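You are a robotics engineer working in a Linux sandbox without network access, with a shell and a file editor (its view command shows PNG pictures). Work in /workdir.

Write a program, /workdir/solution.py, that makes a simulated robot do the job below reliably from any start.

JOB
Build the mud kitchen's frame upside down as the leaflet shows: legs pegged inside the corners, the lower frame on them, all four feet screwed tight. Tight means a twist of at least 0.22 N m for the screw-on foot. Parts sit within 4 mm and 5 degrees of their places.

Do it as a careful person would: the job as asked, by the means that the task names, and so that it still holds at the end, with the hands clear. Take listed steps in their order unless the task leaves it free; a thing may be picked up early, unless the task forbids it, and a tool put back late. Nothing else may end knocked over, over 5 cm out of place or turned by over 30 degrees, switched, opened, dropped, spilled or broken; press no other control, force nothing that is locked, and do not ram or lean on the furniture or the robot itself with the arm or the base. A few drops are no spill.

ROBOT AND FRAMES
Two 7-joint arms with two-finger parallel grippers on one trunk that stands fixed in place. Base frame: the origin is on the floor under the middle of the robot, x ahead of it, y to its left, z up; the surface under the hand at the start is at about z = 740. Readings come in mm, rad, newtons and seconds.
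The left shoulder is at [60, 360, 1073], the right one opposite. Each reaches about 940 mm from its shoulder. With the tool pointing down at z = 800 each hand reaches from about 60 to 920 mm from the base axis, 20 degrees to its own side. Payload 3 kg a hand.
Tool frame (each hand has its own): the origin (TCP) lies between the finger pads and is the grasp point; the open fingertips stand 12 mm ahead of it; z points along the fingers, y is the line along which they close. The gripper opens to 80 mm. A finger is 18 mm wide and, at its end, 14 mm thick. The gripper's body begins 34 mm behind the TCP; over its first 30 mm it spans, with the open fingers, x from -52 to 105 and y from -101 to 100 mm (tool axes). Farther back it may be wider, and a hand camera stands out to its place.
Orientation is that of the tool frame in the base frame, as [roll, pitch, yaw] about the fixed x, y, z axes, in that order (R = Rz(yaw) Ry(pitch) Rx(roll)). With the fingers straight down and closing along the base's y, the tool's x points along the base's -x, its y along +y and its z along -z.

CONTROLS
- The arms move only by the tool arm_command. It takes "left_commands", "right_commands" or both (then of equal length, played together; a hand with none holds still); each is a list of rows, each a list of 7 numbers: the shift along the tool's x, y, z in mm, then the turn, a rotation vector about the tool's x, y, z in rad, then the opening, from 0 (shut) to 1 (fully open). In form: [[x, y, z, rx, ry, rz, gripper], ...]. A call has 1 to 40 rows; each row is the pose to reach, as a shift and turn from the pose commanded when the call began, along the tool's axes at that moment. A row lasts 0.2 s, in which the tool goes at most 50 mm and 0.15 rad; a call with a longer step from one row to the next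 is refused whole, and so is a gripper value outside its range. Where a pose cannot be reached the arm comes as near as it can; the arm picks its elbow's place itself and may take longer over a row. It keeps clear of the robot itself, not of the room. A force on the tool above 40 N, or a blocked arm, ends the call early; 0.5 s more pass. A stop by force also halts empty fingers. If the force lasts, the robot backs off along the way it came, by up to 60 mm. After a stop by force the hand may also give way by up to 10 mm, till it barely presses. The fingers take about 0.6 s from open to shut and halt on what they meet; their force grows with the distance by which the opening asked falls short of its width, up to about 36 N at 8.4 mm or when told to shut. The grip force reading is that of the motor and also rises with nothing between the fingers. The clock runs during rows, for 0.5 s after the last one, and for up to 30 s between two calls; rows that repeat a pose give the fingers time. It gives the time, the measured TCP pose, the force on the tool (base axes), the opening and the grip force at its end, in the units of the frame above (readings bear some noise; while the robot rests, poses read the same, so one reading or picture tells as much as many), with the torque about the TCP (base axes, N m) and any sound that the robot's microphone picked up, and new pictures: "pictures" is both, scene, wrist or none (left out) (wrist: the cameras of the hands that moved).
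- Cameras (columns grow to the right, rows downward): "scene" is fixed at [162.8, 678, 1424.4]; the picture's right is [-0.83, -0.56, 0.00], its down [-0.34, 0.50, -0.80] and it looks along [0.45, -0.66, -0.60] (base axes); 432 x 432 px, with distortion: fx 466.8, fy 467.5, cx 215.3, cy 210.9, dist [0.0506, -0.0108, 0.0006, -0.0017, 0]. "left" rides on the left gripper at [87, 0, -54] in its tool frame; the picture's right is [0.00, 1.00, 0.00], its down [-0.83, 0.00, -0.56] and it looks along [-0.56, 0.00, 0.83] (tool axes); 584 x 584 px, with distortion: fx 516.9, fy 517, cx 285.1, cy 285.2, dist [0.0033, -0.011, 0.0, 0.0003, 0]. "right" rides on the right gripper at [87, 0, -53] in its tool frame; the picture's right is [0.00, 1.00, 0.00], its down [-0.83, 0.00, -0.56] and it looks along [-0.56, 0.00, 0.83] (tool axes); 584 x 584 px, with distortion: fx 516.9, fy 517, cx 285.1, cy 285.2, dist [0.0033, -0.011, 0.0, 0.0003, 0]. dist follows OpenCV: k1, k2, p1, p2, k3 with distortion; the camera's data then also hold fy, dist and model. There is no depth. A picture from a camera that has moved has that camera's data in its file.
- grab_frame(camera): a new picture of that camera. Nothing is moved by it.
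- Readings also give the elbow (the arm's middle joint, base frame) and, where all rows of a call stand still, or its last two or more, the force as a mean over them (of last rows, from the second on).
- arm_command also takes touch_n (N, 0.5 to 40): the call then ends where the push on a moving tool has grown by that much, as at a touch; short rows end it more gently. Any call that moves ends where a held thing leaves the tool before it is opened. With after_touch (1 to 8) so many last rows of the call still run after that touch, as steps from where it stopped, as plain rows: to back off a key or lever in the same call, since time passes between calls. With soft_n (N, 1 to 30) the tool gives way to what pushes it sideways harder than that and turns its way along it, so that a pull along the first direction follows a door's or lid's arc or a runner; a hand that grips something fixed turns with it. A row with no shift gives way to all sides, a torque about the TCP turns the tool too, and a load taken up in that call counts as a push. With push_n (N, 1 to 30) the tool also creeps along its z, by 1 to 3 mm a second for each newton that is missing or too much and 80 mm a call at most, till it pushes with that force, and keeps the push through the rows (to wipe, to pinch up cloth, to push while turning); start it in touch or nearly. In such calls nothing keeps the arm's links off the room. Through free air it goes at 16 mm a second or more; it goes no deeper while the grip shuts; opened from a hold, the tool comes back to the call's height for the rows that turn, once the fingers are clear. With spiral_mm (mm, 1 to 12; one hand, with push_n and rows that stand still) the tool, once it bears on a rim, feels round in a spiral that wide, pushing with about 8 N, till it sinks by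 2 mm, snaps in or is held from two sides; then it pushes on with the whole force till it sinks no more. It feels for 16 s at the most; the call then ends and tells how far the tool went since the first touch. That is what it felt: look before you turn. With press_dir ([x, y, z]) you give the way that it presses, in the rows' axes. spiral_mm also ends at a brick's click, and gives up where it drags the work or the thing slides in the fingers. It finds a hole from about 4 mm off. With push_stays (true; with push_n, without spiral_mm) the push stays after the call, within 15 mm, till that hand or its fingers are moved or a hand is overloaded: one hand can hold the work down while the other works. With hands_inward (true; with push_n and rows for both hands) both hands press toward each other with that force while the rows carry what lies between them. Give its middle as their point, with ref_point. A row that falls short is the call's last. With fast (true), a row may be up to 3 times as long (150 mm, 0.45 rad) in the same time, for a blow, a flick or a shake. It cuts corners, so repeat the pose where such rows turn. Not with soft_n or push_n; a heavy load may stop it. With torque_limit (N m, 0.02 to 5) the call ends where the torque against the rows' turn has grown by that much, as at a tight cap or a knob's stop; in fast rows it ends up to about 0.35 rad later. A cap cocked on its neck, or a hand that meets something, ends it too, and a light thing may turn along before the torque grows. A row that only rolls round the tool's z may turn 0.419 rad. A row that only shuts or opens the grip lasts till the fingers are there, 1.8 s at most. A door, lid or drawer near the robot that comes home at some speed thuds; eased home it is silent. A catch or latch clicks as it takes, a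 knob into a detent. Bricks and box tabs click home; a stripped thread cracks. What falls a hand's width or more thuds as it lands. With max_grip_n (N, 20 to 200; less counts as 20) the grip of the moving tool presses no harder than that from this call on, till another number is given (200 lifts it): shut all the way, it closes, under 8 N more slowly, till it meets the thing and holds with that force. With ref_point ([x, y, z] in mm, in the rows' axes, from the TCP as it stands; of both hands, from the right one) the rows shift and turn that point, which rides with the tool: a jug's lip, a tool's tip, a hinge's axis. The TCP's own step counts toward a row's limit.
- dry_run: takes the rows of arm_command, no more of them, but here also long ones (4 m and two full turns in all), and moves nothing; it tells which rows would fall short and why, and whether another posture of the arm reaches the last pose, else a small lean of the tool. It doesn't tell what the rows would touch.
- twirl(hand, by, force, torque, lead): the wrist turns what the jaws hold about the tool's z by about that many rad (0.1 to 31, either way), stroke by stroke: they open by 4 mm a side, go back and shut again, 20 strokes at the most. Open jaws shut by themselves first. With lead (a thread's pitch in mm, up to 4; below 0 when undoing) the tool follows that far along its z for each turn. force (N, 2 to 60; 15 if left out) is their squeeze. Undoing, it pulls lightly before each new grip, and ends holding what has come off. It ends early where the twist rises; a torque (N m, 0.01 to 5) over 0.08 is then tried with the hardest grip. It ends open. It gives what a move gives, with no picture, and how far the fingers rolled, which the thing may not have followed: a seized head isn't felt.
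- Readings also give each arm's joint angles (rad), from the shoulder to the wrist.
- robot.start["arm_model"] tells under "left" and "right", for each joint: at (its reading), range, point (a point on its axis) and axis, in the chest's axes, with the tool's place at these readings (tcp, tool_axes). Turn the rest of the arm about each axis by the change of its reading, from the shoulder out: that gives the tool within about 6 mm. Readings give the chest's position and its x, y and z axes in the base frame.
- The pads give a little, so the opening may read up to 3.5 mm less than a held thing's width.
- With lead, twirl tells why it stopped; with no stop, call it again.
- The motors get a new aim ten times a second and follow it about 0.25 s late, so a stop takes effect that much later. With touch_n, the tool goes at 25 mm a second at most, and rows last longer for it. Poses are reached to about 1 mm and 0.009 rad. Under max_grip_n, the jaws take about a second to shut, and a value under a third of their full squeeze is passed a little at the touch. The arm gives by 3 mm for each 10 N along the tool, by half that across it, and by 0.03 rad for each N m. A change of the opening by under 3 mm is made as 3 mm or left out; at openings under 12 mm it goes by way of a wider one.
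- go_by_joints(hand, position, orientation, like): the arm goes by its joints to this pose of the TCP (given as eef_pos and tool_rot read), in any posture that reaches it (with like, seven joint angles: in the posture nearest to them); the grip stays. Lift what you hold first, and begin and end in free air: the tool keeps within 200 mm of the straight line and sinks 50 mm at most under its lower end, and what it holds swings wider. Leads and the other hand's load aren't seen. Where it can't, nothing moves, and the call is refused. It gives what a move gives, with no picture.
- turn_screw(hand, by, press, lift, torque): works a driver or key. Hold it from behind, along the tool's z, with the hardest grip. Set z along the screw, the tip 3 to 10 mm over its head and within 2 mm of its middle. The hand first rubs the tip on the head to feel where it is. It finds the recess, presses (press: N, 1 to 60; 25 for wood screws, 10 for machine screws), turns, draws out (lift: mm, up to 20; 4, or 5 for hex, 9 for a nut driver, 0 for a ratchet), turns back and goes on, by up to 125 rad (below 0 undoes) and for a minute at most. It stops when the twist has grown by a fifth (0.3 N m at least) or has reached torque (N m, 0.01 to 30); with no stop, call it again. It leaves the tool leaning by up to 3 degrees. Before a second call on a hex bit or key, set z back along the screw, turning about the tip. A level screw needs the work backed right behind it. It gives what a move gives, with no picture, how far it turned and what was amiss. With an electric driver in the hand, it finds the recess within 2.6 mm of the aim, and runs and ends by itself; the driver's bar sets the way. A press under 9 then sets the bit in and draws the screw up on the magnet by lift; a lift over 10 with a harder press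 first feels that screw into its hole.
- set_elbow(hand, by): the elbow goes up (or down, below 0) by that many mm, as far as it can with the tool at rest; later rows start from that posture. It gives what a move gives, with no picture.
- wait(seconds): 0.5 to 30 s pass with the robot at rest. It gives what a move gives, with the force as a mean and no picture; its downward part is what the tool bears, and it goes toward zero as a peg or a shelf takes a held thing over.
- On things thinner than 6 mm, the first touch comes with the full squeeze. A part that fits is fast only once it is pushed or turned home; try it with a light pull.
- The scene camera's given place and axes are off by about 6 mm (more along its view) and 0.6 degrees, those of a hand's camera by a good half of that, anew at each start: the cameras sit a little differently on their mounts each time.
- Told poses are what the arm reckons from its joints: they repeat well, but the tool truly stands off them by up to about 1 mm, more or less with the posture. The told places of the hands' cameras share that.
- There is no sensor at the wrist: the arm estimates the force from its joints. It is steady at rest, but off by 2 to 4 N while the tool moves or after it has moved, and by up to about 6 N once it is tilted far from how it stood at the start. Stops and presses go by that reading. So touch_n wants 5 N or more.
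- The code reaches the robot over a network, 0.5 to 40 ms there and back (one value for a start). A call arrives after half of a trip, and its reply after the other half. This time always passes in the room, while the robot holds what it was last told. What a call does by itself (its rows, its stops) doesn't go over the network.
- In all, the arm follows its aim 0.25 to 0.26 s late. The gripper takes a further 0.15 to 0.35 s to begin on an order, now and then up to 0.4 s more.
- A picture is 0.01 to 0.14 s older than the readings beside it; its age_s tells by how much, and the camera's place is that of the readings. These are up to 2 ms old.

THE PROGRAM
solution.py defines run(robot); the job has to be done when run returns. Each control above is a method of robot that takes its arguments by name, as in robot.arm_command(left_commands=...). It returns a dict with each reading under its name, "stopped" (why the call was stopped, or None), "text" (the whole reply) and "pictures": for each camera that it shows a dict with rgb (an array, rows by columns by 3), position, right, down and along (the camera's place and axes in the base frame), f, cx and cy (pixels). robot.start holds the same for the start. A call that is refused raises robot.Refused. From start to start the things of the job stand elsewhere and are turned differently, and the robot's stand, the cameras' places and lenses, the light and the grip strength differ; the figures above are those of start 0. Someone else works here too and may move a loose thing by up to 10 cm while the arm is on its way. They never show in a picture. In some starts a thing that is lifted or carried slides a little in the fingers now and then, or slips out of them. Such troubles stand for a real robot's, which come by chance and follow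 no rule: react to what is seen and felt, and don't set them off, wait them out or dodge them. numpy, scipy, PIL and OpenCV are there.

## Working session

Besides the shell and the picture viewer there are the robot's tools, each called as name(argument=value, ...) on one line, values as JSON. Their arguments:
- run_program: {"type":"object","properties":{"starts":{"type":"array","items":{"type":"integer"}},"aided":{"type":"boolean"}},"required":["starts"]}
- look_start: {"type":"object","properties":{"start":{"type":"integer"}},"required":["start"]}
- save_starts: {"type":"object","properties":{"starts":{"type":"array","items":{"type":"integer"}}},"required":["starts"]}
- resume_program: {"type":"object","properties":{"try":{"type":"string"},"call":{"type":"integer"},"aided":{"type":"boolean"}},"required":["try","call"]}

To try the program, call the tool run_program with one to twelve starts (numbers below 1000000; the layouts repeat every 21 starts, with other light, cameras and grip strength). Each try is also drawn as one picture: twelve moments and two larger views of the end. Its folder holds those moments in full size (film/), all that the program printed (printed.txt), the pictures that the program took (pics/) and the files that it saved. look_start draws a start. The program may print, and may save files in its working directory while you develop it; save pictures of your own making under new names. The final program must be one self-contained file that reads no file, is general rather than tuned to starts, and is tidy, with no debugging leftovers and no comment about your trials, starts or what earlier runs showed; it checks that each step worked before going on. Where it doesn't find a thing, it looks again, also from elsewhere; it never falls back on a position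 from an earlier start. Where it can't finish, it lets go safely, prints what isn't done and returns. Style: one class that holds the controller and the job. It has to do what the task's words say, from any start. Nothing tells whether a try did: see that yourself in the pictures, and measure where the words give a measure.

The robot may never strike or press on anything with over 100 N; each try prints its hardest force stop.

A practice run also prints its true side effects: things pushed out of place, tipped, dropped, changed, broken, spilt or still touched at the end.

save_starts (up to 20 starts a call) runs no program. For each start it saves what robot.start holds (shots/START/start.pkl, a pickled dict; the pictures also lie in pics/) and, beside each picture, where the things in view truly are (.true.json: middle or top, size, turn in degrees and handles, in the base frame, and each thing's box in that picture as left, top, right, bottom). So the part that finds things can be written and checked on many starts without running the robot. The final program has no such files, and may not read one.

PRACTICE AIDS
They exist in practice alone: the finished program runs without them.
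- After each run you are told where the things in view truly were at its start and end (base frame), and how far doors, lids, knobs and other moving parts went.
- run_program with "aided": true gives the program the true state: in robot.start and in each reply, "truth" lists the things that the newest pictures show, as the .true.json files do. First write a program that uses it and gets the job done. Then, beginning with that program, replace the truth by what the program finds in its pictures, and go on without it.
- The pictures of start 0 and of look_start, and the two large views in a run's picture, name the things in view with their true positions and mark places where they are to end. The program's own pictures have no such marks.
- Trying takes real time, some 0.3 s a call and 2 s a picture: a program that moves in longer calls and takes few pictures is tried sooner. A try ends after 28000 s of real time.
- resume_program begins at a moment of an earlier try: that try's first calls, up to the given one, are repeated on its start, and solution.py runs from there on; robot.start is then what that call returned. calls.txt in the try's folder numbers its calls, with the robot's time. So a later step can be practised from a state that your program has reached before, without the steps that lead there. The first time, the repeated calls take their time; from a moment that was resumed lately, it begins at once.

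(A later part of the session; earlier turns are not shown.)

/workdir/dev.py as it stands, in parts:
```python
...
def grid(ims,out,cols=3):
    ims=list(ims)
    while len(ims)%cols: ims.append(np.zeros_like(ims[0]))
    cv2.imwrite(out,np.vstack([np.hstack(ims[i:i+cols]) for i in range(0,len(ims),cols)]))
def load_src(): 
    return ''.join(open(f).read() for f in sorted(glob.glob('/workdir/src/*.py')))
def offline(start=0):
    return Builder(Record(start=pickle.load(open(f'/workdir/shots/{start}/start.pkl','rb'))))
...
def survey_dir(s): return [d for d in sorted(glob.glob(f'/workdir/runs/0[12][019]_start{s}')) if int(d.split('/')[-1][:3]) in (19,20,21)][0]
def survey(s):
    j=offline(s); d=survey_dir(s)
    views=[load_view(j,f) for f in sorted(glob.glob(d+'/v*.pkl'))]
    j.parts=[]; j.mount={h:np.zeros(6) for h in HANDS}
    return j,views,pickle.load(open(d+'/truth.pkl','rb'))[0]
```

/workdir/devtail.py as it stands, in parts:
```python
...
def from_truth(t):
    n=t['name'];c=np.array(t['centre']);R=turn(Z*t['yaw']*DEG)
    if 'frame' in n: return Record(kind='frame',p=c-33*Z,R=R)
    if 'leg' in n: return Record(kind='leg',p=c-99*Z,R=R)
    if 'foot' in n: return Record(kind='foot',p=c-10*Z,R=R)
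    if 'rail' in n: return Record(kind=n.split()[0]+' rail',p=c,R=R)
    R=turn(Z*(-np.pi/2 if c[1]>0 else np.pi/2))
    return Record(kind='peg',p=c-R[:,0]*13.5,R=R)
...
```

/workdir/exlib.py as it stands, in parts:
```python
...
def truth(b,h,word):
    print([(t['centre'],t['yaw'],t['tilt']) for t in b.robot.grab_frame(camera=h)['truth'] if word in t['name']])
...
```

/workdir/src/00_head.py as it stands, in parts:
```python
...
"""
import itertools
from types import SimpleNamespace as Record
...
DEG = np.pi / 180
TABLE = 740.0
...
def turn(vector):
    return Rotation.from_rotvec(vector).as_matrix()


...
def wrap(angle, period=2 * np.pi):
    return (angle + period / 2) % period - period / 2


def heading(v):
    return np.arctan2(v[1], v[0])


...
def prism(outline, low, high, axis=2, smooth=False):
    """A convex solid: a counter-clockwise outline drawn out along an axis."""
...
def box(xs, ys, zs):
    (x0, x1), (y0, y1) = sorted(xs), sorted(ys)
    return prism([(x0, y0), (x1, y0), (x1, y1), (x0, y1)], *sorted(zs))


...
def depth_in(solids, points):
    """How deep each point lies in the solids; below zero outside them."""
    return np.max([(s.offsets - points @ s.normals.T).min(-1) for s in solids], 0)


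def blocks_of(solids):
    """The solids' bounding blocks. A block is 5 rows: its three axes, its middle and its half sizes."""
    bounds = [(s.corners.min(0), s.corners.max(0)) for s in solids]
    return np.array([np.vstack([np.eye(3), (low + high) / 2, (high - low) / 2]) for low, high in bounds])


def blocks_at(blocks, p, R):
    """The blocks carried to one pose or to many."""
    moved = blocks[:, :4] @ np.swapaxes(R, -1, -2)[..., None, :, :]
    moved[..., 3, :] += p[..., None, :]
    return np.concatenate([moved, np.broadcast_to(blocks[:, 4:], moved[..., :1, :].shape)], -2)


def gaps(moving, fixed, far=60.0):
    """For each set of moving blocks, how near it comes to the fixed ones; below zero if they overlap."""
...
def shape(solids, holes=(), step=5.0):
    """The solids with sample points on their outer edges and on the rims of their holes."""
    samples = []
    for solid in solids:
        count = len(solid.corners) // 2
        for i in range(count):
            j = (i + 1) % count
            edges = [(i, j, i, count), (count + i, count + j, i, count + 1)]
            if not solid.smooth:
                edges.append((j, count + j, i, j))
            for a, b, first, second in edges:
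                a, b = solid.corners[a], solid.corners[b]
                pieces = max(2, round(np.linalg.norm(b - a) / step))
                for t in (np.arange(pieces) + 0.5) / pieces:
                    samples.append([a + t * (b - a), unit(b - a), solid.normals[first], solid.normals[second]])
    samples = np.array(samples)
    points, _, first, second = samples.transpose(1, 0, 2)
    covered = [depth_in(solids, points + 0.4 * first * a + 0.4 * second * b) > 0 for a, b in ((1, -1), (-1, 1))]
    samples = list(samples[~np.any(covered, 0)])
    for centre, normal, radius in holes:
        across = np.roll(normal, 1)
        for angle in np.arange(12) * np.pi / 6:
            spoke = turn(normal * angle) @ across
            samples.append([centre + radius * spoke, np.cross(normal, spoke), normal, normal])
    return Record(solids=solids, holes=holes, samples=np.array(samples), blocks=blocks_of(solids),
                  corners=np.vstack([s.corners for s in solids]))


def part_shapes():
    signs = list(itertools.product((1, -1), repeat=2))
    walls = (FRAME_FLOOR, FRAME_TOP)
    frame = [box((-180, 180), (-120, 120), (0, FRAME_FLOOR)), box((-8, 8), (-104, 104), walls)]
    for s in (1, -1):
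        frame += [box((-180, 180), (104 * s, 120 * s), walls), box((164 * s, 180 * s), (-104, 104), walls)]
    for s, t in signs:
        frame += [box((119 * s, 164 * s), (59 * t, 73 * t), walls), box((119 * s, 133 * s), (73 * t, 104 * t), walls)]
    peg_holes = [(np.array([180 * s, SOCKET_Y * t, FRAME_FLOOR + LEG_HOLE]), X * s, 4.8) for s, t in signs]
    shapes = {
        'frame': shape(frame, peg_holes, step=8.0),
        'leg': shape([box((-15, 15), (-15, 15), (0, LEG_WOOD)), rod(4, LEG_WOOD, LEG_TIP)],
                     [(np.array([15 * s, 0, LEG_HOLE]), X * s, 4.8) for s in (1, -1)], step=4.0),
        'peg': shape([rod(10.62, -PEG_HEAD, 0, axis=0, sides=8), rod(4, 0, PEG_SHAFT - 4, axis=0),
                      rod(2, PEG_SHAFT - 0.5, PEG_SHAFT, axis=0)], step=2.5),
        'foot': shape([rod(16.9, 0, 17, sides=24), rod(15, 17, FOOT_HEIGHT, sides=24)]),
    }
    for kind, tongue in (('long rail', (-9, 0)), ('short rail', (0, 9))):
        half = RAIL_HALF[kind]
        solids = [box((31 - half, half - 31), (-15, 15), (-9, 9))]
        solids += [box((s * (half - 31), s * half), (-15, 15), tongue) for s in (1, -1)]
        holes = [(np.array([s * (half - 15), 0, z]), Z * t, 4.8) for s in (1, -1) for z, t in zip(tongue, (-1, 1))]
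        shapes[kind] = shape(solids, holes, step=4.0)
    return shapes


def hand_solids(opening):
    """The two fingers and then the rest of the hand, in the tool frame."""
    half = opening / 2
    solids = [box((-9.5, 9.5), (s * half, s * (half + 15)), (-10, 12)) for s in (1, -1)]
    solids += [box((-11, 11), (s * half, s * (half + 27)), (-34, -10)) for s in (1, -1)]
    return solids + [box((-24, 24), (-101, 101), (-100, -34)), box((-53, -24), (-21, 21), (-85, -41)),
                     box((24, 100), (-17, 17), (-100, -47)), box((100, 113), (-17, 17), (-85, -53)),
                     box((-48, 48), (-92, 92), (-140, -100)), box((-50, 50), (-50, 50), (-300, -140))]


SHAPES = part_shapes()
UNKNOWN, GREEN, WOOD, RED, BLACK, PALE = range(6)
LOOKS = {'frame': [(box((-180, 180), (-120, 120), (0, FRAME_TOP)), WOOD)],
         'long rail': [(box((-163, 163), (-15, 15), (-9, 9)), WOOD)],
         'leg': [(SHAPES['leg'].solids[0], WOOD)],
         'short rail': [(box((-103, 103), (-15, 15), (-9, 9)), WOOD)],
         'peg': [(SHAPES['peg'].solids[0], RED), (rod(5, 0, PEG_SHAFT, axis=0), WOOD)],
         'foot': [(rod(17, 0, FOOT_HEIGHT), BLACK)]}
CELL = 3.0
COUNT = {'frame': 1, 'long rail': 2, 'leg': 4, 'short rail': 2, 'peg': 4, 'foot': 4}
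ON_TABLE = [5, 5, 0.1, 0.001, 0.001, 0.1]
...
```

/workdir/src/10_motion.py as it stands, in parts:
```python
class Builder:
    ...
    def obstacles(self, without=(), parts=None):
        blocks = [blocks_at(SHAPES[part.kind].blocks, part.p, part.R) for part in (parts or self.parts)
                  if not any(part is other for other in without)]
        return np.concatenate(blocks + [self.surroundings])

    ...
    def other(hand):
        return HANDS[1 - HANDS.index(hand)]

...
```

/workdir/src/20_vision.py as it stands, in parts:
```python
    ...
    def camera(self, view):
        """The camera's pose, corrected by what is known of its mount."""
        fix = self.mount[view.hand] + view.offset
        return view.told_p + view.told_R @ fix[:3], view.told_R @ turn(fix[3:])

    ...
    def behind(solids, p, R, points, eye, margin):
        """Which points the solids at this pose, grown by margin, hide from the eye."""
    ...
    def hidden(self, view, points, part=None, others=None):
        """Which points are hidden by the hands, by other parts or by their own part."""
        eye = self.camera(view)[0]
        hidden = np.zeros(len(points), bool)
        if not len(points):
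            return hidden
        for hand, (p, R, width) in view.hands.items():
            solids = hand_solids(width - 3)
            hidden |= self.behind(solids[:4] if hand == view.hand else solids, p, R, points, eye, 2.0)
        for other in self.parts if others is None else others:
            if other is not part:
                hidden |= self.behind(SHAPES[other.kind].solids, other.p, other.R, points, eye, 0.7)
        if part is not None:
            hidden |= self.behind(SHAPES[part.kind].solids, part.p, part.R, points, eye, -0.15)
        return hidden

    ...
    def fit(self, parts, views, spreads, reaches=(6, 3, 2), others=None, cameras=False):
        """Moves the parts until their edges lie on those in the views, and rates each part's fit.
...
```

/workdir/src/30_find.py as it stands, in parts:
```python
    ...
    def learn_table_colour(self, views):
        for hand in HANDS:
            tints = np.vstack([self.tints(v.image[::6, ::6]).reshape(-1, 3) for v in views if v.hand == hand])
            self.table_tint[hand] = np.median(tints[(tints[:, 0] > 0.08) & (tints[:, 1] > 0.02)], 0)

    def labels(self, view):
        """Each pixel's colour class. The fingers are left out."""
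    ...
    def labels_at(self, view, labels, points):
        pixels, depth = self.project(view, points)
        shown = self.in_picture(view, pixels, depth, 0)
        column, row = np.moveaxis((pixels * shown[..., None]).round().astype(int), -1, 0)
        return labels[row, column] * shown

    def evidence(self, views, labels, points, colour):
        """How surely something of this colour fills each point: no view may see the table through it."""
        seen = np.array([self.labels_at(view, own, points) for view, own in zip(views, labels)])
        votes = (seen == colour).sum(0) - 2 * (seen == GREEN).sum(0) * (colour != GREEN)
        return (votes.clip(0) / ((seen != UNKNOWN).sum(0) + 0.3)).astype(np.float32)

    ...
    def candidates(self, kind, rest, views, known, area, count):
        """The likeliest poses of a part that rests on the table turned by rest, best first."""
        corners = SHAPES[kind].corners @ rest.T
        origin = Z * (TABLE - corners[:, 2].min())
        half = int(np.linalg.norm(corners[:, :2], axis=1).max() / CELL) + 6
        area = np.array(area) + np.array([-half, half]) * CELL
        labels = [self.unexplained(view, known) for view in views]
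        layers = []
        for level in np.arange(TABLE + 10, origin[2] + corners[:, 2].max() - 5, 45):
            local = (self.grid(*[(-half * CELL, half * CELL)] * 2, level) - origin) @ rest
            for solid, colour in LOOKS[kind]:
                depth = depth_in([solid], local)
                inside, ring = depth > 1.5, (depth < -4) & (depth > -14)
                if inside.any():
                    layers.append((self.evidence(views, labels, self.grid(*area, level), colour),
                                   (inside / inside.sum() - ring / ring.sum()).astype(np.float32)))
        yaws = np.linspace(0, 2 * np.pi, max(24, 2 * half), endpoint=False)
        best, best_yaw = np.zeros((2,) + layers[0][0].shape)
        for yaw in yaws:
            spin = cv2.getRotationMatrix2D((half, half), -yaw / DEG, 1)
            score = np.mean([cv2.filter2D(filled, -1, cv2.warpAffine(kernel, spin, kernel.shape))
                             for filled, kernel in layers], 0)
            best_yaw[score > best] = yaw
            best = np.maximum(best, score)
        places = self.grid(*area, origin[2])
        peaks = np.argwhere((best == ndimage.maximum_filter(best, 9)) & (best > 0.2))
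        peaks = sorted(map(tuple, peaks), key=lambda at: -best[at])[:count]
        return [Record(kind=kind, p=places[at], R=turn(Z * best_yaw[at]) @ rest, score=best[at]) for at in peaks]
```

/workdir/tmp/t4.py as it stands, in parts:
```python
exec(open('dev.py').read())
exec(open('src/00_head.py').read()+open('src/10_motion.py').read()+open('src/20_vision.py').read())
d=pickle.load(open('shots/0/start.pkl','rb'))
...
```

View /workdir/tmp/a.png

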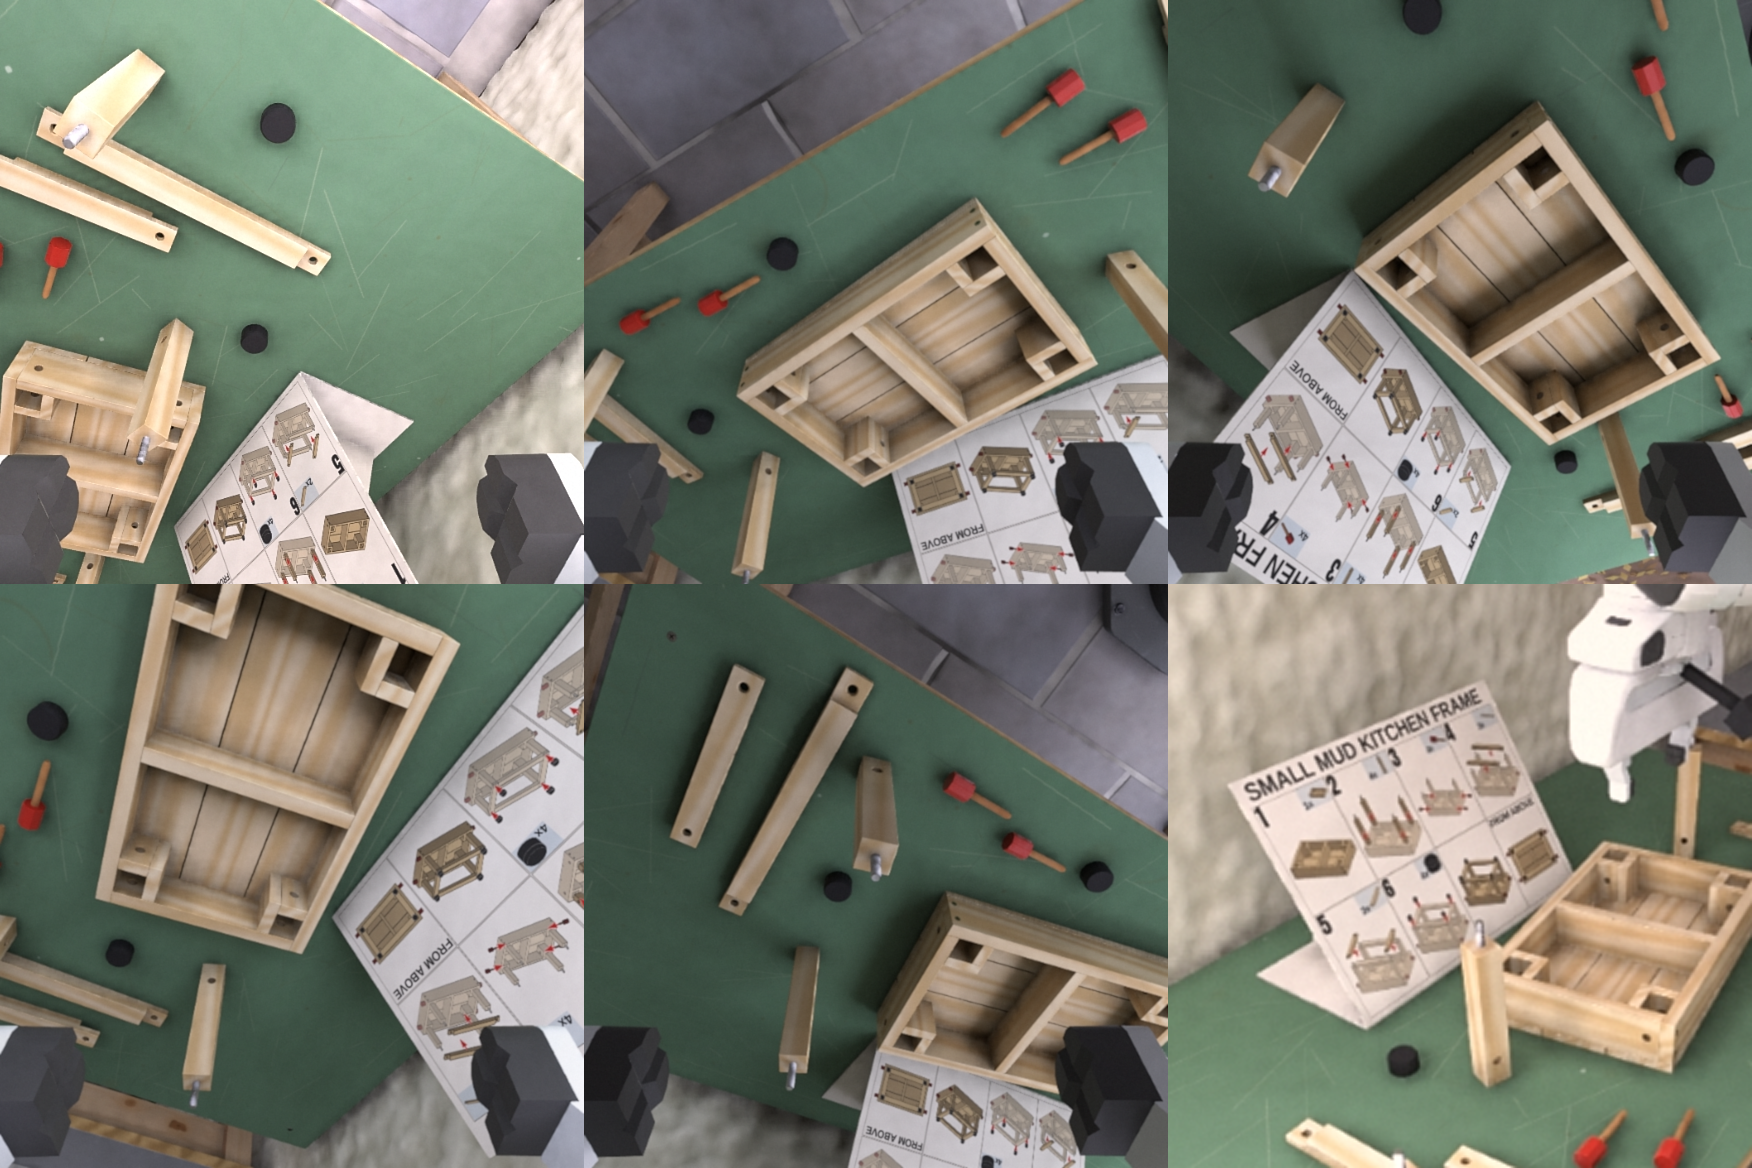

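```bash
cd /workdir; cat > tmp/t15.py <<'E'
exec(open('dev.py').read()); exec(load_src()); exec(open('devtail.py').read())
j,V,T=survey(0); j.mount,off=pickle.load(open('tmp/m0.pkl','rb'))
def ray(k,px):
    v=V[k]; p,R=j.camera(v); return p,R@np.r_[(np.array(px)-v.lens[2:])/v.lens[:2],1]
def at(k,px,z=741): p,d=ray(k,px); return p+d*(z-p[2])/d[2]
def aty(k,px,y): p,d=ray(k,px); return p+d*(y-p[1])/d[1]
print(at(5,(302,372)),at(5,(413,421)),at(5,(175,523)),at(13,(61,332)),at(13,(343,465)),at(10,(333,333)))
yl=at(5,(302,372))[1]; yr=at(10,(333,333))[1]
print(aty(5,(417,583),yl),aty(10,(490,571),yr),aty(13,(0,505),yr))
c=json.load(open('shots/0/pics/000_scene.json')); R=np.array([c['right'],c['down'],c['along']]).T; p=np.array(c['position'])
for px,y in(((1229-1168,784-584),yl),((1481-1168,681-584),yr),((1366-1168,1029-584),yl)):
    d=R@np.r_[(np.array(px)/2-[c['cx'],c['cy']])/c['f'],1]; print(p+d*(y-p[1])/d[1])
E
python3 tmp/t15.py
```

```text
[872.27 114.4  741.  ] [1061.86  113.58  741.  ] [ 868.14 -303.17  741.  ] [1059.36 -300.22  741.  ] [865.19 122.04 741.  ] [ 873.32 -304.42  741.  ]
[1005.05  114.4   982.72] [1024.32 -304.42 1003.19] [ 998.88 -304.42 1004.48]
[1030.96  114.4  1009.92]
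[1027.32 -304.42 1011.03]
[879.76 114.4  738.79]
```

```bash
cd /workdir; python3 - <<'E'
s=open('src/00_head.py').read()
s=s.replace("""        shapes[kind] = shape(solids, holes, step=4.0)
""","""        shapes[kind] = shape(solids, holes, step=4.0)
    shapes['leaflet'] = shape([prism([(1, 0), (261, 150), (260, 152), (0, 2)], -210, 210, axis=1),
                               box((2, 190), (-210, 210), (0, 1))], step=12.0)
    shapes['leaflet'].blocks = blocks_at(blocks_of([box((-4, 12), (-214, 214), (5, 310))]), np.zeros(3), turn(Y * 30 * DEG))
""")
s=s.replace("""BLACK)]}""","""BLACK)],
         'leaflet': [(box((0, 190), (-210, 210), (0, 20)), PALE)]}""")
open('src/00_head.py','w').write(s)
E
cat >> src/30_find.py <<'E'

    def agreement(self, part, views, known):
        """The share of the part's visible face that has its colour, and how many points that rests on."""
        marks = []
        for solid, colour in LOOKS[part.kind]:
            middle = solid.corners.mean(0)
            points = (middle + (solid.corners - middle) * np.linspace(0, 0.7, 6)[:, None, None]).reshape(-1, 3)
            points = points @ part.R.T + part.p
            for view in views:
                seen = self.labels_at(view, self.labels(view), points)
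                shown = (seen != UNKNOWN) & ~self.hidden(view, points, others=[k for k in known if k is not part])
                marks.append(seen[shown] == colour)
        marks = np.concatenate(marks)
        return marks.sum() / max(len(marks), 1), len(marks)

    def find(self, kind, views, known, area, wanted, rests=(np.eye(3),)):
        """Up to so many parts of this kind that the views show in the area, besides the known ones."""
        solid = [part for part in known if part.kind != 'leaflet']
        tried = [part for rest in rests for part in self.candidates(kind, rest, views, solid, area, wanted + 4)]
        found = []
        for part in sorted(tried, key=lambda part: -part.score):
            others = known + found
            if len(found) == wanted or self.clearance(part, others) < -12:
                continue
            self.fit([part], views, [ON_TABLE], (10, 6, 4, 2), others)
            if (part.quality > 0.4 and part.support > 20 and self.clearance(part, others) > -4
                    and self.agreement(part, views, others)[0] > 0.6):
                found.append(part)
        return found

    def clearance(self, part, others):
        if not others:
            return np.inf
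        return gaps(blocks_at(SHAPES[part.kind].blocks, part.p[None], part.R[None]), self.obstacles(parts=others))[0]

    def learn_table_top(self, views):
        places = self.grid(*WORKSPACE, TABLE, 6.0)
        green = self.evidence(views, [self.labels(view) for view in views], places, GREEN) > 0.55
        regions, _ = ndimage.label(ndimage.binary_opening(green, iterations=3))
        sizes = np.bincount(regions.ravel())
        sizes[0] = 0
        outline = cv2.convexHull(places[sizes[regions] > 0.1 * sizes.max()][:, :2].astype(np.float32))[:, 0]
        self.table_top = prism(outline, 0, 2 * TABLE)
E
sed -i 's/^CELL = 3.0/CELL = 3.0\nWORKSPACE = (300, 1140), (-840, 840)/' src/00_head.py
cat > tmp/t13.py <<'E'
exec(open('dev.py').read()); exec(load_src()); exec(open('devtail.py').read())
cv2.setNumThreads(1)
for s in map(int,sys.argv[1:]):
    j,V,T=survey(s); TP=[from_truth(t) for t in T if 'leaflet' not in t['name']]; j.learn_table_colour(V); t0=time.time()
    o=f'start {s}'
    area=[(380,1050),(-760,640)]
    for kind,n in list(COUNT.items())+[('leaflet',1)]:
        if kind=='frame':
            c=j.candidates(kind,np.eye(3),V,j.parts,area,1)[0]; C=[c]
            j.fit([c],V,[ON_TABLE],reaches=(10,6)); j.fit([c],V,[ON_TABLE],reaches=(8,4,2,2),cameras=True)
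        else: C=j.find(kind,V,j.parts,area,n)
        j.parts+=C
        if kind=='leaflet': o+=''.join(f' LF {c.score:.2f} q{c.quality:.2f} {c.p[:2].round()} {heading(c.R[:,0])/DEG:.0f}' for c in C); continue
        d=sorted(min(np.linalg.norm((c.p-t.p)[:2]) for c in C) for t in TP if t.kind==kind)
        o+=f" {kind[:3]}{'' if len(C)==n else '!!!'} {min(c.score for c in C):.2f} q{min(c.quality for c in C):.2f} d{d[-1]:.0f}"
    j.learn_table_top(V)
    print(o,'%.0fs'%(time.time()-t0),flush=True)
    pickle.dump((j.parts,j.mount,j.table_top,[v.offset for v in V]),open(f'tmp/found{s}.pkl','wb'))
E
export OMP_NUM_THREADS=1 OPENBLAS_NUM_THREADS=1; (python3 tmp/t13.py 0 1 2 3 4 5 6 7 8 9 > tmp/o1 2>&1 &  python3 tmp/t13.py 10 11 12 13 14 15 16 17 18 19 > tmp/o2 2>&1; wait); cat tmp/o1 tmp/o2
```

```text
start 0 fra 0.75 q0.92 d0 lon 0.89 q0.75 d1 leg 0.77 q0.71 d1 sho 0.85 q0.67 d1 peg 0.82 q0.70 d2 foo 0.81 q0.61 d2 LF 0.56 q0.43 [221. -56.] 0 22s
start 1 fra 0.63 q0.88 d1 lon 0.91 q0.85 d2 leg 0.76 q0.81 d2 sho 0.79 q0.95 d2 peg 0.82 q0.76 d5 foo 0.84 q0.82 d1 LF 0.40 q0.42 [509. 444.] 180 23s
start 2 fra 0.63 q0.94 d1 lon 0.87 q0.78 d3 leg 0.76 q0.74 d2 sho 0.83 q0.84 d2 peg 0.81 q0.74 d8 foo 0.78 q0.92 d2 LF 0.55 q0.41 [220.   4.] -0 21s
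start 3 fra 0.71 q0.94 d3 lon 0.84 q0.64 d4 leg 0.72 q0.79 d3 sho 0.81 q0.71 d3 peg 0.86 q0.73 d6 foo 0.88 q0.88 d3 LF 0.61 q0.45 [221. -57.] -0 19s
start 4 fra 0.72 q0.96 d1 lon 0.93 q0.89 d2 leg 0.64 q0.83 d2 sho 0.95 q0.92 d1 peg 0.82 q0.81 d5 foo 0.87 q0.93 d1 22s
start 5 fra 0.74 q0.96 d0 lon 0.92 q0.86 d1 leg 0.58 q0.42 d5 sho 0.94 q0.92 d1 peg 0.86 q0.82 d8 foo 0.87 q0.96 d1 LF 0.62 q0.41 [221. -55.] -0 22s
start 6 fra 0.75 q0.97 d1 lon 0.85 q0.85 d2 leg 0.69 q0.42 d4 sho 0.89 q0.94 d2 peg 0.82 q0.80 d5 foo 0.78 q0.92 d2 21s
start 7 fra 0.76 q0.72 d9 lon 0.78 q0.52 d8 leg!!! 0.76 q0.41 d480 sho 0.88 q0.51 d10 peg!!! 0.31 q0.46 d393 foo!!! 0.71 q0.56 d496 LF 0.43 q0.42 [ 607. -939.] 89 20s
start 8 fra 0.68 q0.93 d0 lon 0.89 q0.61 d1 leg 0.79 q0.68 d1 sho 0.87 q0.68 d1 peg 0.85 q0.72 d3 foo 0.87 q0.78 d1 LF 0.60 q0.43 [222.   5.] -0 20s
start 9 fra 0.69 q0.90 d2 lon 0.94 q0.82 d2 leg 0.76 q0.77 d2 sho 0.84 q0.72 d2 peg 0.81 q0.72 d6 foo 0.79 q0.93 d2 LF 0.52 q0.68 [ 818. -141.] 14 19s
start 10 fra 0.80 q0.82 d4 lon 0.90 q0.56 d4 leg 0.79 q0.49 d6 sho 0.87 q0.57 d5 peg 0.78 q0.58 d8 foo 0.80 q0.50 d5 LF 0.49 q0.66 [ 849. -167.] 1 22s
start 11 fra 0.72 q0.94 d2 lon 0.91 q0.68 d3 leg 0.65 q0.76 d2 sho 0.91 q0.68 d2 peg 0.78 q0.66 d5 foo 0.85 q0.63 d3 22s
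start 12 fra 0.78 q0.96 d1 lon 0.85 q0.84 d1 leg 0.62 q0.82 d1 sho 0.92 q0.89 d1 peg 0.86 q0.77 d3 foo 0.88 q0.93 d1 22s
start 13 fra 0.69 q0.95 d1 lon 0.94 q0.87 d1 leg 0.74 q0.87 d1 sho 0.92 q0.94 d1 peg 0.81 q0.76 d6 foo 0.86 q0.81 d2 LF 0.63 q0.40 [221. -52.] -0 20s
start 14 fra 0.82 q0.97 d0 lon 0.75 q0.85 d1 leg 0.73 q0.41 d4 sho 0.88 q0.89 d1 peg 0.86 q0.77 d5 foo 0.80 q0.95 d1 LF 0.56 q0.44 [221.   3.] 0 22s
start 15 fra 0.72 q0.95 d2 lon 0.90 q0.70 d3 leg 0.79 q0.80 d3 sho 0.86 q0.87 d3 peg 0.83 q0.76 d4 foo 0.86 q0.69 d3 LF 0.59 q0.45 [222. -60.] 0 21s
start 16 fra 0.76 q0.91 d1 lon 0.90 q0.84 d2 leg 0.67 q0.80 d2 sho 0.92 q0.69 d2 peg 0.82 q0.79 d7 foo 0.83 q0.87 d2 20s
start 17 fra 0.79 q0.93 d1 lon 0.85 q0.89 d2 leg 0.71 q0.85 d1 sho 0.92 q0.86 d2 peg 0.83 q0.75 d6 foo 0.84 q0.82 d2 LF 0.60 q0.41 [222. -58.] 0 19s
start 18 fra 0.74 q0.93 d1 lon 0.91 q0.66 d1 leg 0.72 q0.77 d2 sho 0.67 q0.64 d2 peg 0.87 q0.75 d9 foo 0.81 q0.71 d2 LF 0.50 q0.40 [222. -68.] 0 21s
start 19 fra 0.75 q0.92 d0 lon 0.88 q0.62 d0 leg 0.77 q0.81 d1 sho 0.91 q0.76 d1 peg 0.81 q0.73 d2 foo 0.82 q0.70 d1 19s
```

```bash
cd /workdir; python3 - <<'E'
s=open('src/00_head.py').read()
a=s.index("    shapes['leaflet'] = shape("); b=s.index("    return shapes")
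s=s[:a]+"""    shapes['leaflet'] = shape([prism([(1, -95), (261, 55), (260, 57), (0, -93)], -210, 210, axis=1),
                               box((-93, 95), (-210, 210), (0, 1))], step=12.0)
    board = blocks_of([box((-5, 30), (-215, 215), (5, 310))])
    shapes['leaflet'].blocks = blocks_at(board, -95 * X, turn(Y * 30 * DEG))
"""+s[b:]
s=s.replace("[(box((0, 190), (-210, 210), (0, 20)), PALE)]","[(box((-95, 95), (-210, 210), (0, 20)), None)]")
s=s.replace("""                  corners=np.vstack([s.corners for s in solids]))""","""                  corners=corners, bounds=box(*zip(corners.min(0), corners.max(0))))""")
s=s.replace("""    return Record(solids=solids, holes=holes""","""    corners = np.vstack([s.corners for s in solids])
    return Record(solids=solids, holes=holes""")
open('src/00_head.py','w').write(s)
s=open('src/20_vision.py').read()
s=s.replace("""            if other is not part:
                hidden |= self.behind(SHAPES[other.kind].solids, other.p, other.R, points, eye, 0.7)
""","""            model = SHAPES[other.kind]
            if other is not part and self.behind([model.bounds], other.p, other.R, points, eye, 0.7).any():
                hidden |= self.behind(model.solids, other.p, other.R, points, eye, 0.7)
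""")
s=s.replace("""            solids = hand_solids(width - 3)
            hidden |= self.behind(solids[:4] if hand == view.hand else solids, p, R, points, eye, 2.0)
""","""            solids = hand_solids(round(width - 3))
            hidden |= self.behind(solids[:4] if hand == view.hand else solids, p, R, points, eye, 2.0)
""")
open('src/20_vision.py','w').write(s)
s=open('src/00_head.py').read()
s=s.replace("def hand_solids(","@functools.lru_cache(256)\ndef hand_solids(").replace("import itertools","import functools\nimport itertools")
open('src/00_head.py','w').write(s)
s=open('src/30_find.py').read()
s=s.replace("""        votes = (seen == colour).sum(0) - 2 * (seen == GREEN).sum(0) * (colour != GREEN)
""","""        votes = (seen > GREEN if colour is None else seen == colour).sum(0)
        if colour != GREEN:
            votes -= 2 * (seen == GREEN).sum(0)
""")
s=s.replace("""        peaks = np.argwhere""","""        best[depth_in([self.table_top], places) < -25] = 0
        peaks = np.argwhere""")
s=s.replace("""        solid = [part for part in known if part.kind != 'leaflet']
        tried = [part for rest in rests for part in self.candidates(kind, rest, views, solid, area, wanted + 4)]
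""","""        tried = [part for rest in rests for part in self.candidates(kind, rest, views, known, area, wanted + 4)]
""")
s=s.replace("""            self.fit([part], views, [ON_TABLE], (10, 6, 4, 2), others)
            if (part.quality > 0.4 and part.support > 20 and self.clearance(part, others) > -4
                    and self.agreement(part, views, others)[0] > 0.6):
                found.append(part)
        return found
""","""            if self.confirm(part, views, others):
                found.append(part)
        return found

    def confirm(self, part, views, known):
        \"\"\"Fits a part that rests on the table to the views, and tells whether they bear it out.\"\"\"
        others = [other for other in known if other is not part]
        tries = []
        for yaw in (0, 30, -30) if part.kind == 'leg' and part.R[2, 2] > 0.9 else (0,):
            tries.append(Record(kind=part.kind, p=part.p, R=turn(Z * yaw * DEG) @ part.R))
            self.fit(tries[-1:], views, [ON_TABLE], (8, 5, 3, 2), others)
            if tries[-1].quality > 0.75:
                break
        best = max(tries, key=lambda tried: tried.quality)
        if (best.quality < 0.45 or best.support < 20 or self.clearance(best, others) < -4
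                or self.agreement(best, views, others)[0] < 0.6):
            return False
        vars(part).update(vars(best))
        return True
""")
s+='''
    def find_all(self, views):
        """Finds the parts by colour, learns from them how the cameras sit, and then measures them."""
        self.learn_table_colour(views)
        self.learn_table_top(views)
        corners = self.table_top.corners
        area = list(zip(corners.min(0), corners.max(0)))[:2]
        rough = []
        for kind, count in COUNT.items():
            for part in self.candidates(kind, np.eye(3), views, rough, area, count + 3):
                if part.score > 0.5 and self.clearance(part, rough) > -8 and len(self.of_kind(kind, rough)) < count:
                    rough.append(part)
        self.fit(rough, views, [ON_TABLE] * len(rough), (14, 10, 7, 5, 3, 2), rough, cameras=True)
        self.parts = [part for part in rough if self.confirm(part, views, rough)]
        for kind, count in COUNT.items():
            if len(self.of_kind(kind)) < count:
                self.parts += self.find(kind, views, self.parts, area, count - len(self.of_kind(kind)))
        self.fit(self.parts, views, [ON_TABLE] * len(self.parts), (3, 2), cameras=True)
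        for leaflet in self.candidates('leaflet', np.eye(3), views, [], area, 1):
            leaflet.R = turn(Z * wrap(heading(leaflet.R[:, 0]), np.pi))
            self.fit([leaflet], views, [ON_TABLE], (16, 12, 8, 5, 3))
            self.parts.append(leaflet)

    def of_kind(self, kind, parts=None):
        return [part for part in (self.parts if parts is None else parts) if part.kind == kind]
'''
open('src/30_find.py','w').write(s)
E
cat > tmp/t13.py <<'E'
exec(open('dev.py').read()); exec(load_src()); exec(open('devtail.py').read())
cv2.setNumThreads(1)
for s in map(int,sys.argv[1:]):
    j,V,T=survey(s); TP=[from_truth(t) for t in T if 'leaflet' not in t['name']]; t0=time.time()
    o=f'{s}'; j.find_all(V)
    for kind,n in list(COUNT.items())+[('leaflet',1)]:
        C=j.of_kind(kind)
        if kind=='leaflet': o+=''.join(f' LF {c.score:.2f} q{c.quality:.2f} {c.p[:2].round()} {heading(c.R[:,0])/DEG:.0f}' for c in C); continue
        if not C: o+=' NONE '+kind; continue
        mid=lambda c:c.p+c.R[:,0]*14.3*(kind=='peg')
        d=sorted(min(np.linalg.norm((mid(c)-t['centre'])[:2]) for c in C) for t in T if kind.split()[0] in t['name'])
        o+=f" {kind[:3]}{'' if len(C)==n else '!!!'} q{min(c.quality for c in C):.2f} d{d[-1]:.1f}"
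    print(o,'%.0fs'%(time.time()-t0),flush=True)
    pickle.dump((j.parts,j.mount,j.table_top,[v.offset for v in V],j.table_tint),open(f'tmp/found{s}.pkl','wb'))
E
export OMP_NUM_THREADS=1 OPENBLAS_NUM_THREADS=1; (python3 tmp/t13.py 0 1 2 3 4 5 6 7 8 9 > tmp/o1 2>&1 &  python3 tmp/t13.py 10 11 12 13 14 15 16 17 18 19 > tmp/o2 2>&1; wait); cat tmp/o1 tmp/o2
```

```text
0 fra q0.94 d0.6 lon q0.96 d0.6 leg q0.82 d0.9 sho q0.95 d0.8 peg q0.73 d0.9 foo q0.89 d1.1 LF 0.70 q0.75 [962. -91.] 0 20s
1 fra q0.92 d1.1 lon q0.90 d2.1 leg q0.82 d1.7 sho q0.95 d1.9 peg q0.78 d2.0 foo q0.91 d1.3 LF 0.55 q0.74 [1078.   60.] -5 22s
2 fra q0.96 d1.4 lon q0.93 d2.2 leg q0.73 d1.8 sho q0.93 d2.1 peg q0.74 d1.9 foo q0.92 d2.0 LF 0.69 q0.78 [1001.  100.] 2 20s
3 fra q0.94 d2.1 lon q0.95 d3.2 leg q0.88 d2.6 sho q0.97 d1.8 peg q0.76 d2.0 foo q0.95 d2.5 LF 0.65 q0.74 [1001.  -67.] -2 23s
4 fra q0.96 d0.9 lon q0.93 d1.2 leg q0.87 d1.4 sho q0.92 d0.9 peg q0.80 d1.1 foo q0.93 d0.9 LF 0.70 q0.72 [942. -84.] -2 23s
5 fra q0.96 d0.4 lon q0.97 d0.8 leg q0.90 d1.1 sho q0.96 d0.6 peg q0.82 d0.9 foo q0.95 d1.1 LF 0.65 q0.76 [1009.  -73.] 1 24s
6 fra q0.98 d1.4 lon q0.98 d1.2 leg q0.89 d1.7 sho q0.97 d1.3 peg q0.81 d1.4 foo q0.95 d1.3 LF 0.66 q0.79 [1038.   36.] 2 22s
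7 fra q0.94 d0.8 lon q0.89 d1.5 leg q0.77 d1.5 sho q0.91 d1.3 peg q0.78 d1.7 foo q0.94 d1.4 LF 0.70 q0.66 [945.  81.] -3 22s
8 fra q0.96 d0.4 lon q0.92 d0.6 leg q0.82 d1.0 sho q0.93 d0.7 peg q0.79 d1.1 foo q0.94 d0.8 LF 0.68 q0.73 [1008.   18.] 1 22s
9 fra q0.93 d2.0 lon q0.90 d1.8 leg q0.81 d1.9 sho q0.84 d1.6 peg q0.76 d2.1 foo q0.90 d1.9 LF 0.77 q0.75 [ 911. -117.] 14 22s
10 fra q0.96 d3.2 lon q0.91 d4.1 leg q0.89 d3.5 sho q0.97 d3.7 peg q0.78 d3.8 foo q0.91 d3.1 LF 0.75 q0.76 [ 947. -168.] 1 23s
11 fra q0.96 d1.2 lon q0.93 d2.0 leg q0.83 d1.6 sho q0.90 d1.4 peg q0.80 d1.2 foo q0.91 d1.7 LF 0.66 q0.76 [961. -71.] -0 21s
12 fra q0.97 d0.4 lon q0.90 d1.2 leg q0.87 d1.2 sho q0.95 d0.7 peg q0.78 d1.0 foo q0.95 d0.5 LF 0.70 q0.68 [974.  87.] -3 21s
13 fra q0.98 d0.4 lon q0.98 d0.8 leg q0.89 d1.1 sho q0.97 d0.9 peg q0.80 d1.1 foo q0.93 d0.9 LF 0.70 q0.71 [980.  73.] -2 24s
14 fra q0.97 d0.3 lon q0.97 d1.3 leg q0.91 d1.1 sho q0.97 d0.6 peg q0.80 d0.8 foo q0.93 d1.0 LF 0.67 q0.71 [1000.   32.] -3 23s
15 fra q0.96 d1.3 lon q0.96 d1.9 leg q0.83 d2.2 sho q0.96 d2.4 peg q0.78 d2.1 foo q0.94 d2.5 LF 0.69 q0.71 [ 972. -149.] -0 23s
16 fra q0.97 d1.0 lon q0.96 d1.5 leg q0.83 d1.5 sho q0.93 d1.4 peg q0.80 d1.6 foo q0.94 d1.5 LF 0.65 q0.77 [947. -15.] -1 21s
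17 fra q0.95 d1.2 lon q0.94 d1.0 leg q0.84 d1.3 sho q0.95 d1.6 peg q0.79 d1.7 foo q0.94 d1.3 LF 0.72 q0.76 [ 996. -188.] 2 21s
18 fra q0.95 d0.7 lon q0.92 d1.5 leg q0.86 d1.8 sho q0.90 d1.5 peg q0.79 d2.1 foo q0.89 d2.0 LF 0.72 q0.75 [1003. -177.] 1 22s
19 fra q0.92 d0.4 lon q0.97 d1.0 leg q0.89 d1.0 sho q0.95 d1.3 peg q0.80 d0.9 foo q0.90 d1.0 LF 0.67 q0.72 [946.  70.] 2 23s
```

```bash
cd /workdir; cat >> dev.py <<'E'
def found(s):
    j=offline(s); j.parts,j.mount,j.table_top,off,j.table_tint=pickle.load(open(f'/workdir/tmp/found{s}.pkl','rb')); return j
def plan_map(j,extra=(),k=.28,title=''):
    im=np.full((int(900*k),int(1600*k),3),40,np.uint8)
    def poly(P,c,fill=True):
        q=cv2.convexHull(np.c_[(750-P[:,1])*k,(1230-P[:,0])*k].round().astype(np.int32))
        cv2.fillConvexPoly(im,q,c) if fill else cv2.polylines(im,[q],True,c,1)
    poly(j.table_top.corners,(70,110,70))
    col={'frame':(90,150,200),'leg':(0,255,255),'peg':(0,0,255),'foot':(0,0,0),'leaflet':(220,220,220)}
    for p in j.parts:
        for so in (SHAPES[p.kind].solids if p.kind=='peg' else [SHAPES[p.kind].bounds]): poly(so.corners@p.R.T+p.p,col.get(p.kind,(160,210,240)))
    for p in extra: poly(SHAPES[p.kind].bounds.corners@p.R.T+p.p,(255,0,255),False)
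    cv2.putText(im,title,(3,18),0,.55,(255,255,255),1)
    return im
E
cat > tmp/t16.py <<'E'
exec(open('dev.py').read()); exec(load_src()); exec(open('devtail.py').read())
for s in (3,10,9,15):
    j=found(s); T=pickle.load(open(survey_dir(s)+'/truth.pkl','rb'))[0]
    mid=lambda c:c.p+c.R[:,0]*14.3*(c.kind=='peg')
    E=np.array([np.r_[t['centre'][:2],min(((mid(c)-t['centre'])[:2] for c in j.parts),key=np.linalg.norm)] for t in T])
    print(s,E[E[:,1]>0,2:].mean(0),E[E[:,1]<0,2:].mean(0),E[:,2:].std(0),j.chest,{h:m*[1,1,1,57,57,57] for h,m in j.mount.items()})
grid([plan_map(found(s),title=str(s)) for s in range(20)],'tmp/a.png',4)
E
python3 tmp/t16.py
```

```text
3 [ 0.66 -1.24] [-1.12 -1.9 ] [1.03 0.68] [  -0.1    0.  1073. ] {'left': array([ 1.73,  0.3 , -1.95,  0.15, -0.2 ,  0.06]), 'right': array([ 1.72, -0.83,  2.76, -0.24,  0.21,  0.55])}
10 [-0.36  2.59] [-0.9   3.33] [0.47 0.51] [  -0.1   -0.1 1072.9] {'left': array([ 1.34, -0.26, -4.64, -0.34, -0.11, -0.03]), 'right': array([ 2.68, -0.3 ,  2.4 ,  0.26,  0.08, -0.11])}
9 [-1.56 -0.19] [-1.37 -0.23] [0.37 0.32] [  -0.     0.1 1073.1] {'left': array([ 2.58,  0.77,  1.79,  0.11,  0.01, -0.11]), 'right': array([-0.39, -0.05, -5.55, -0.23,  0.19,  0.02])}
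15 [0.84 0.28] [1.9  0.16] [0.67 0.26] [  -0.1   -0.1 1073. ] {'left': array([-1.01, -2.72,  1.3 ,  0.1 ,  0.05,  0.14]), 'right': array([-1.44,  1.05,  5.85,  0.16,  0.03, -0.27])}
```

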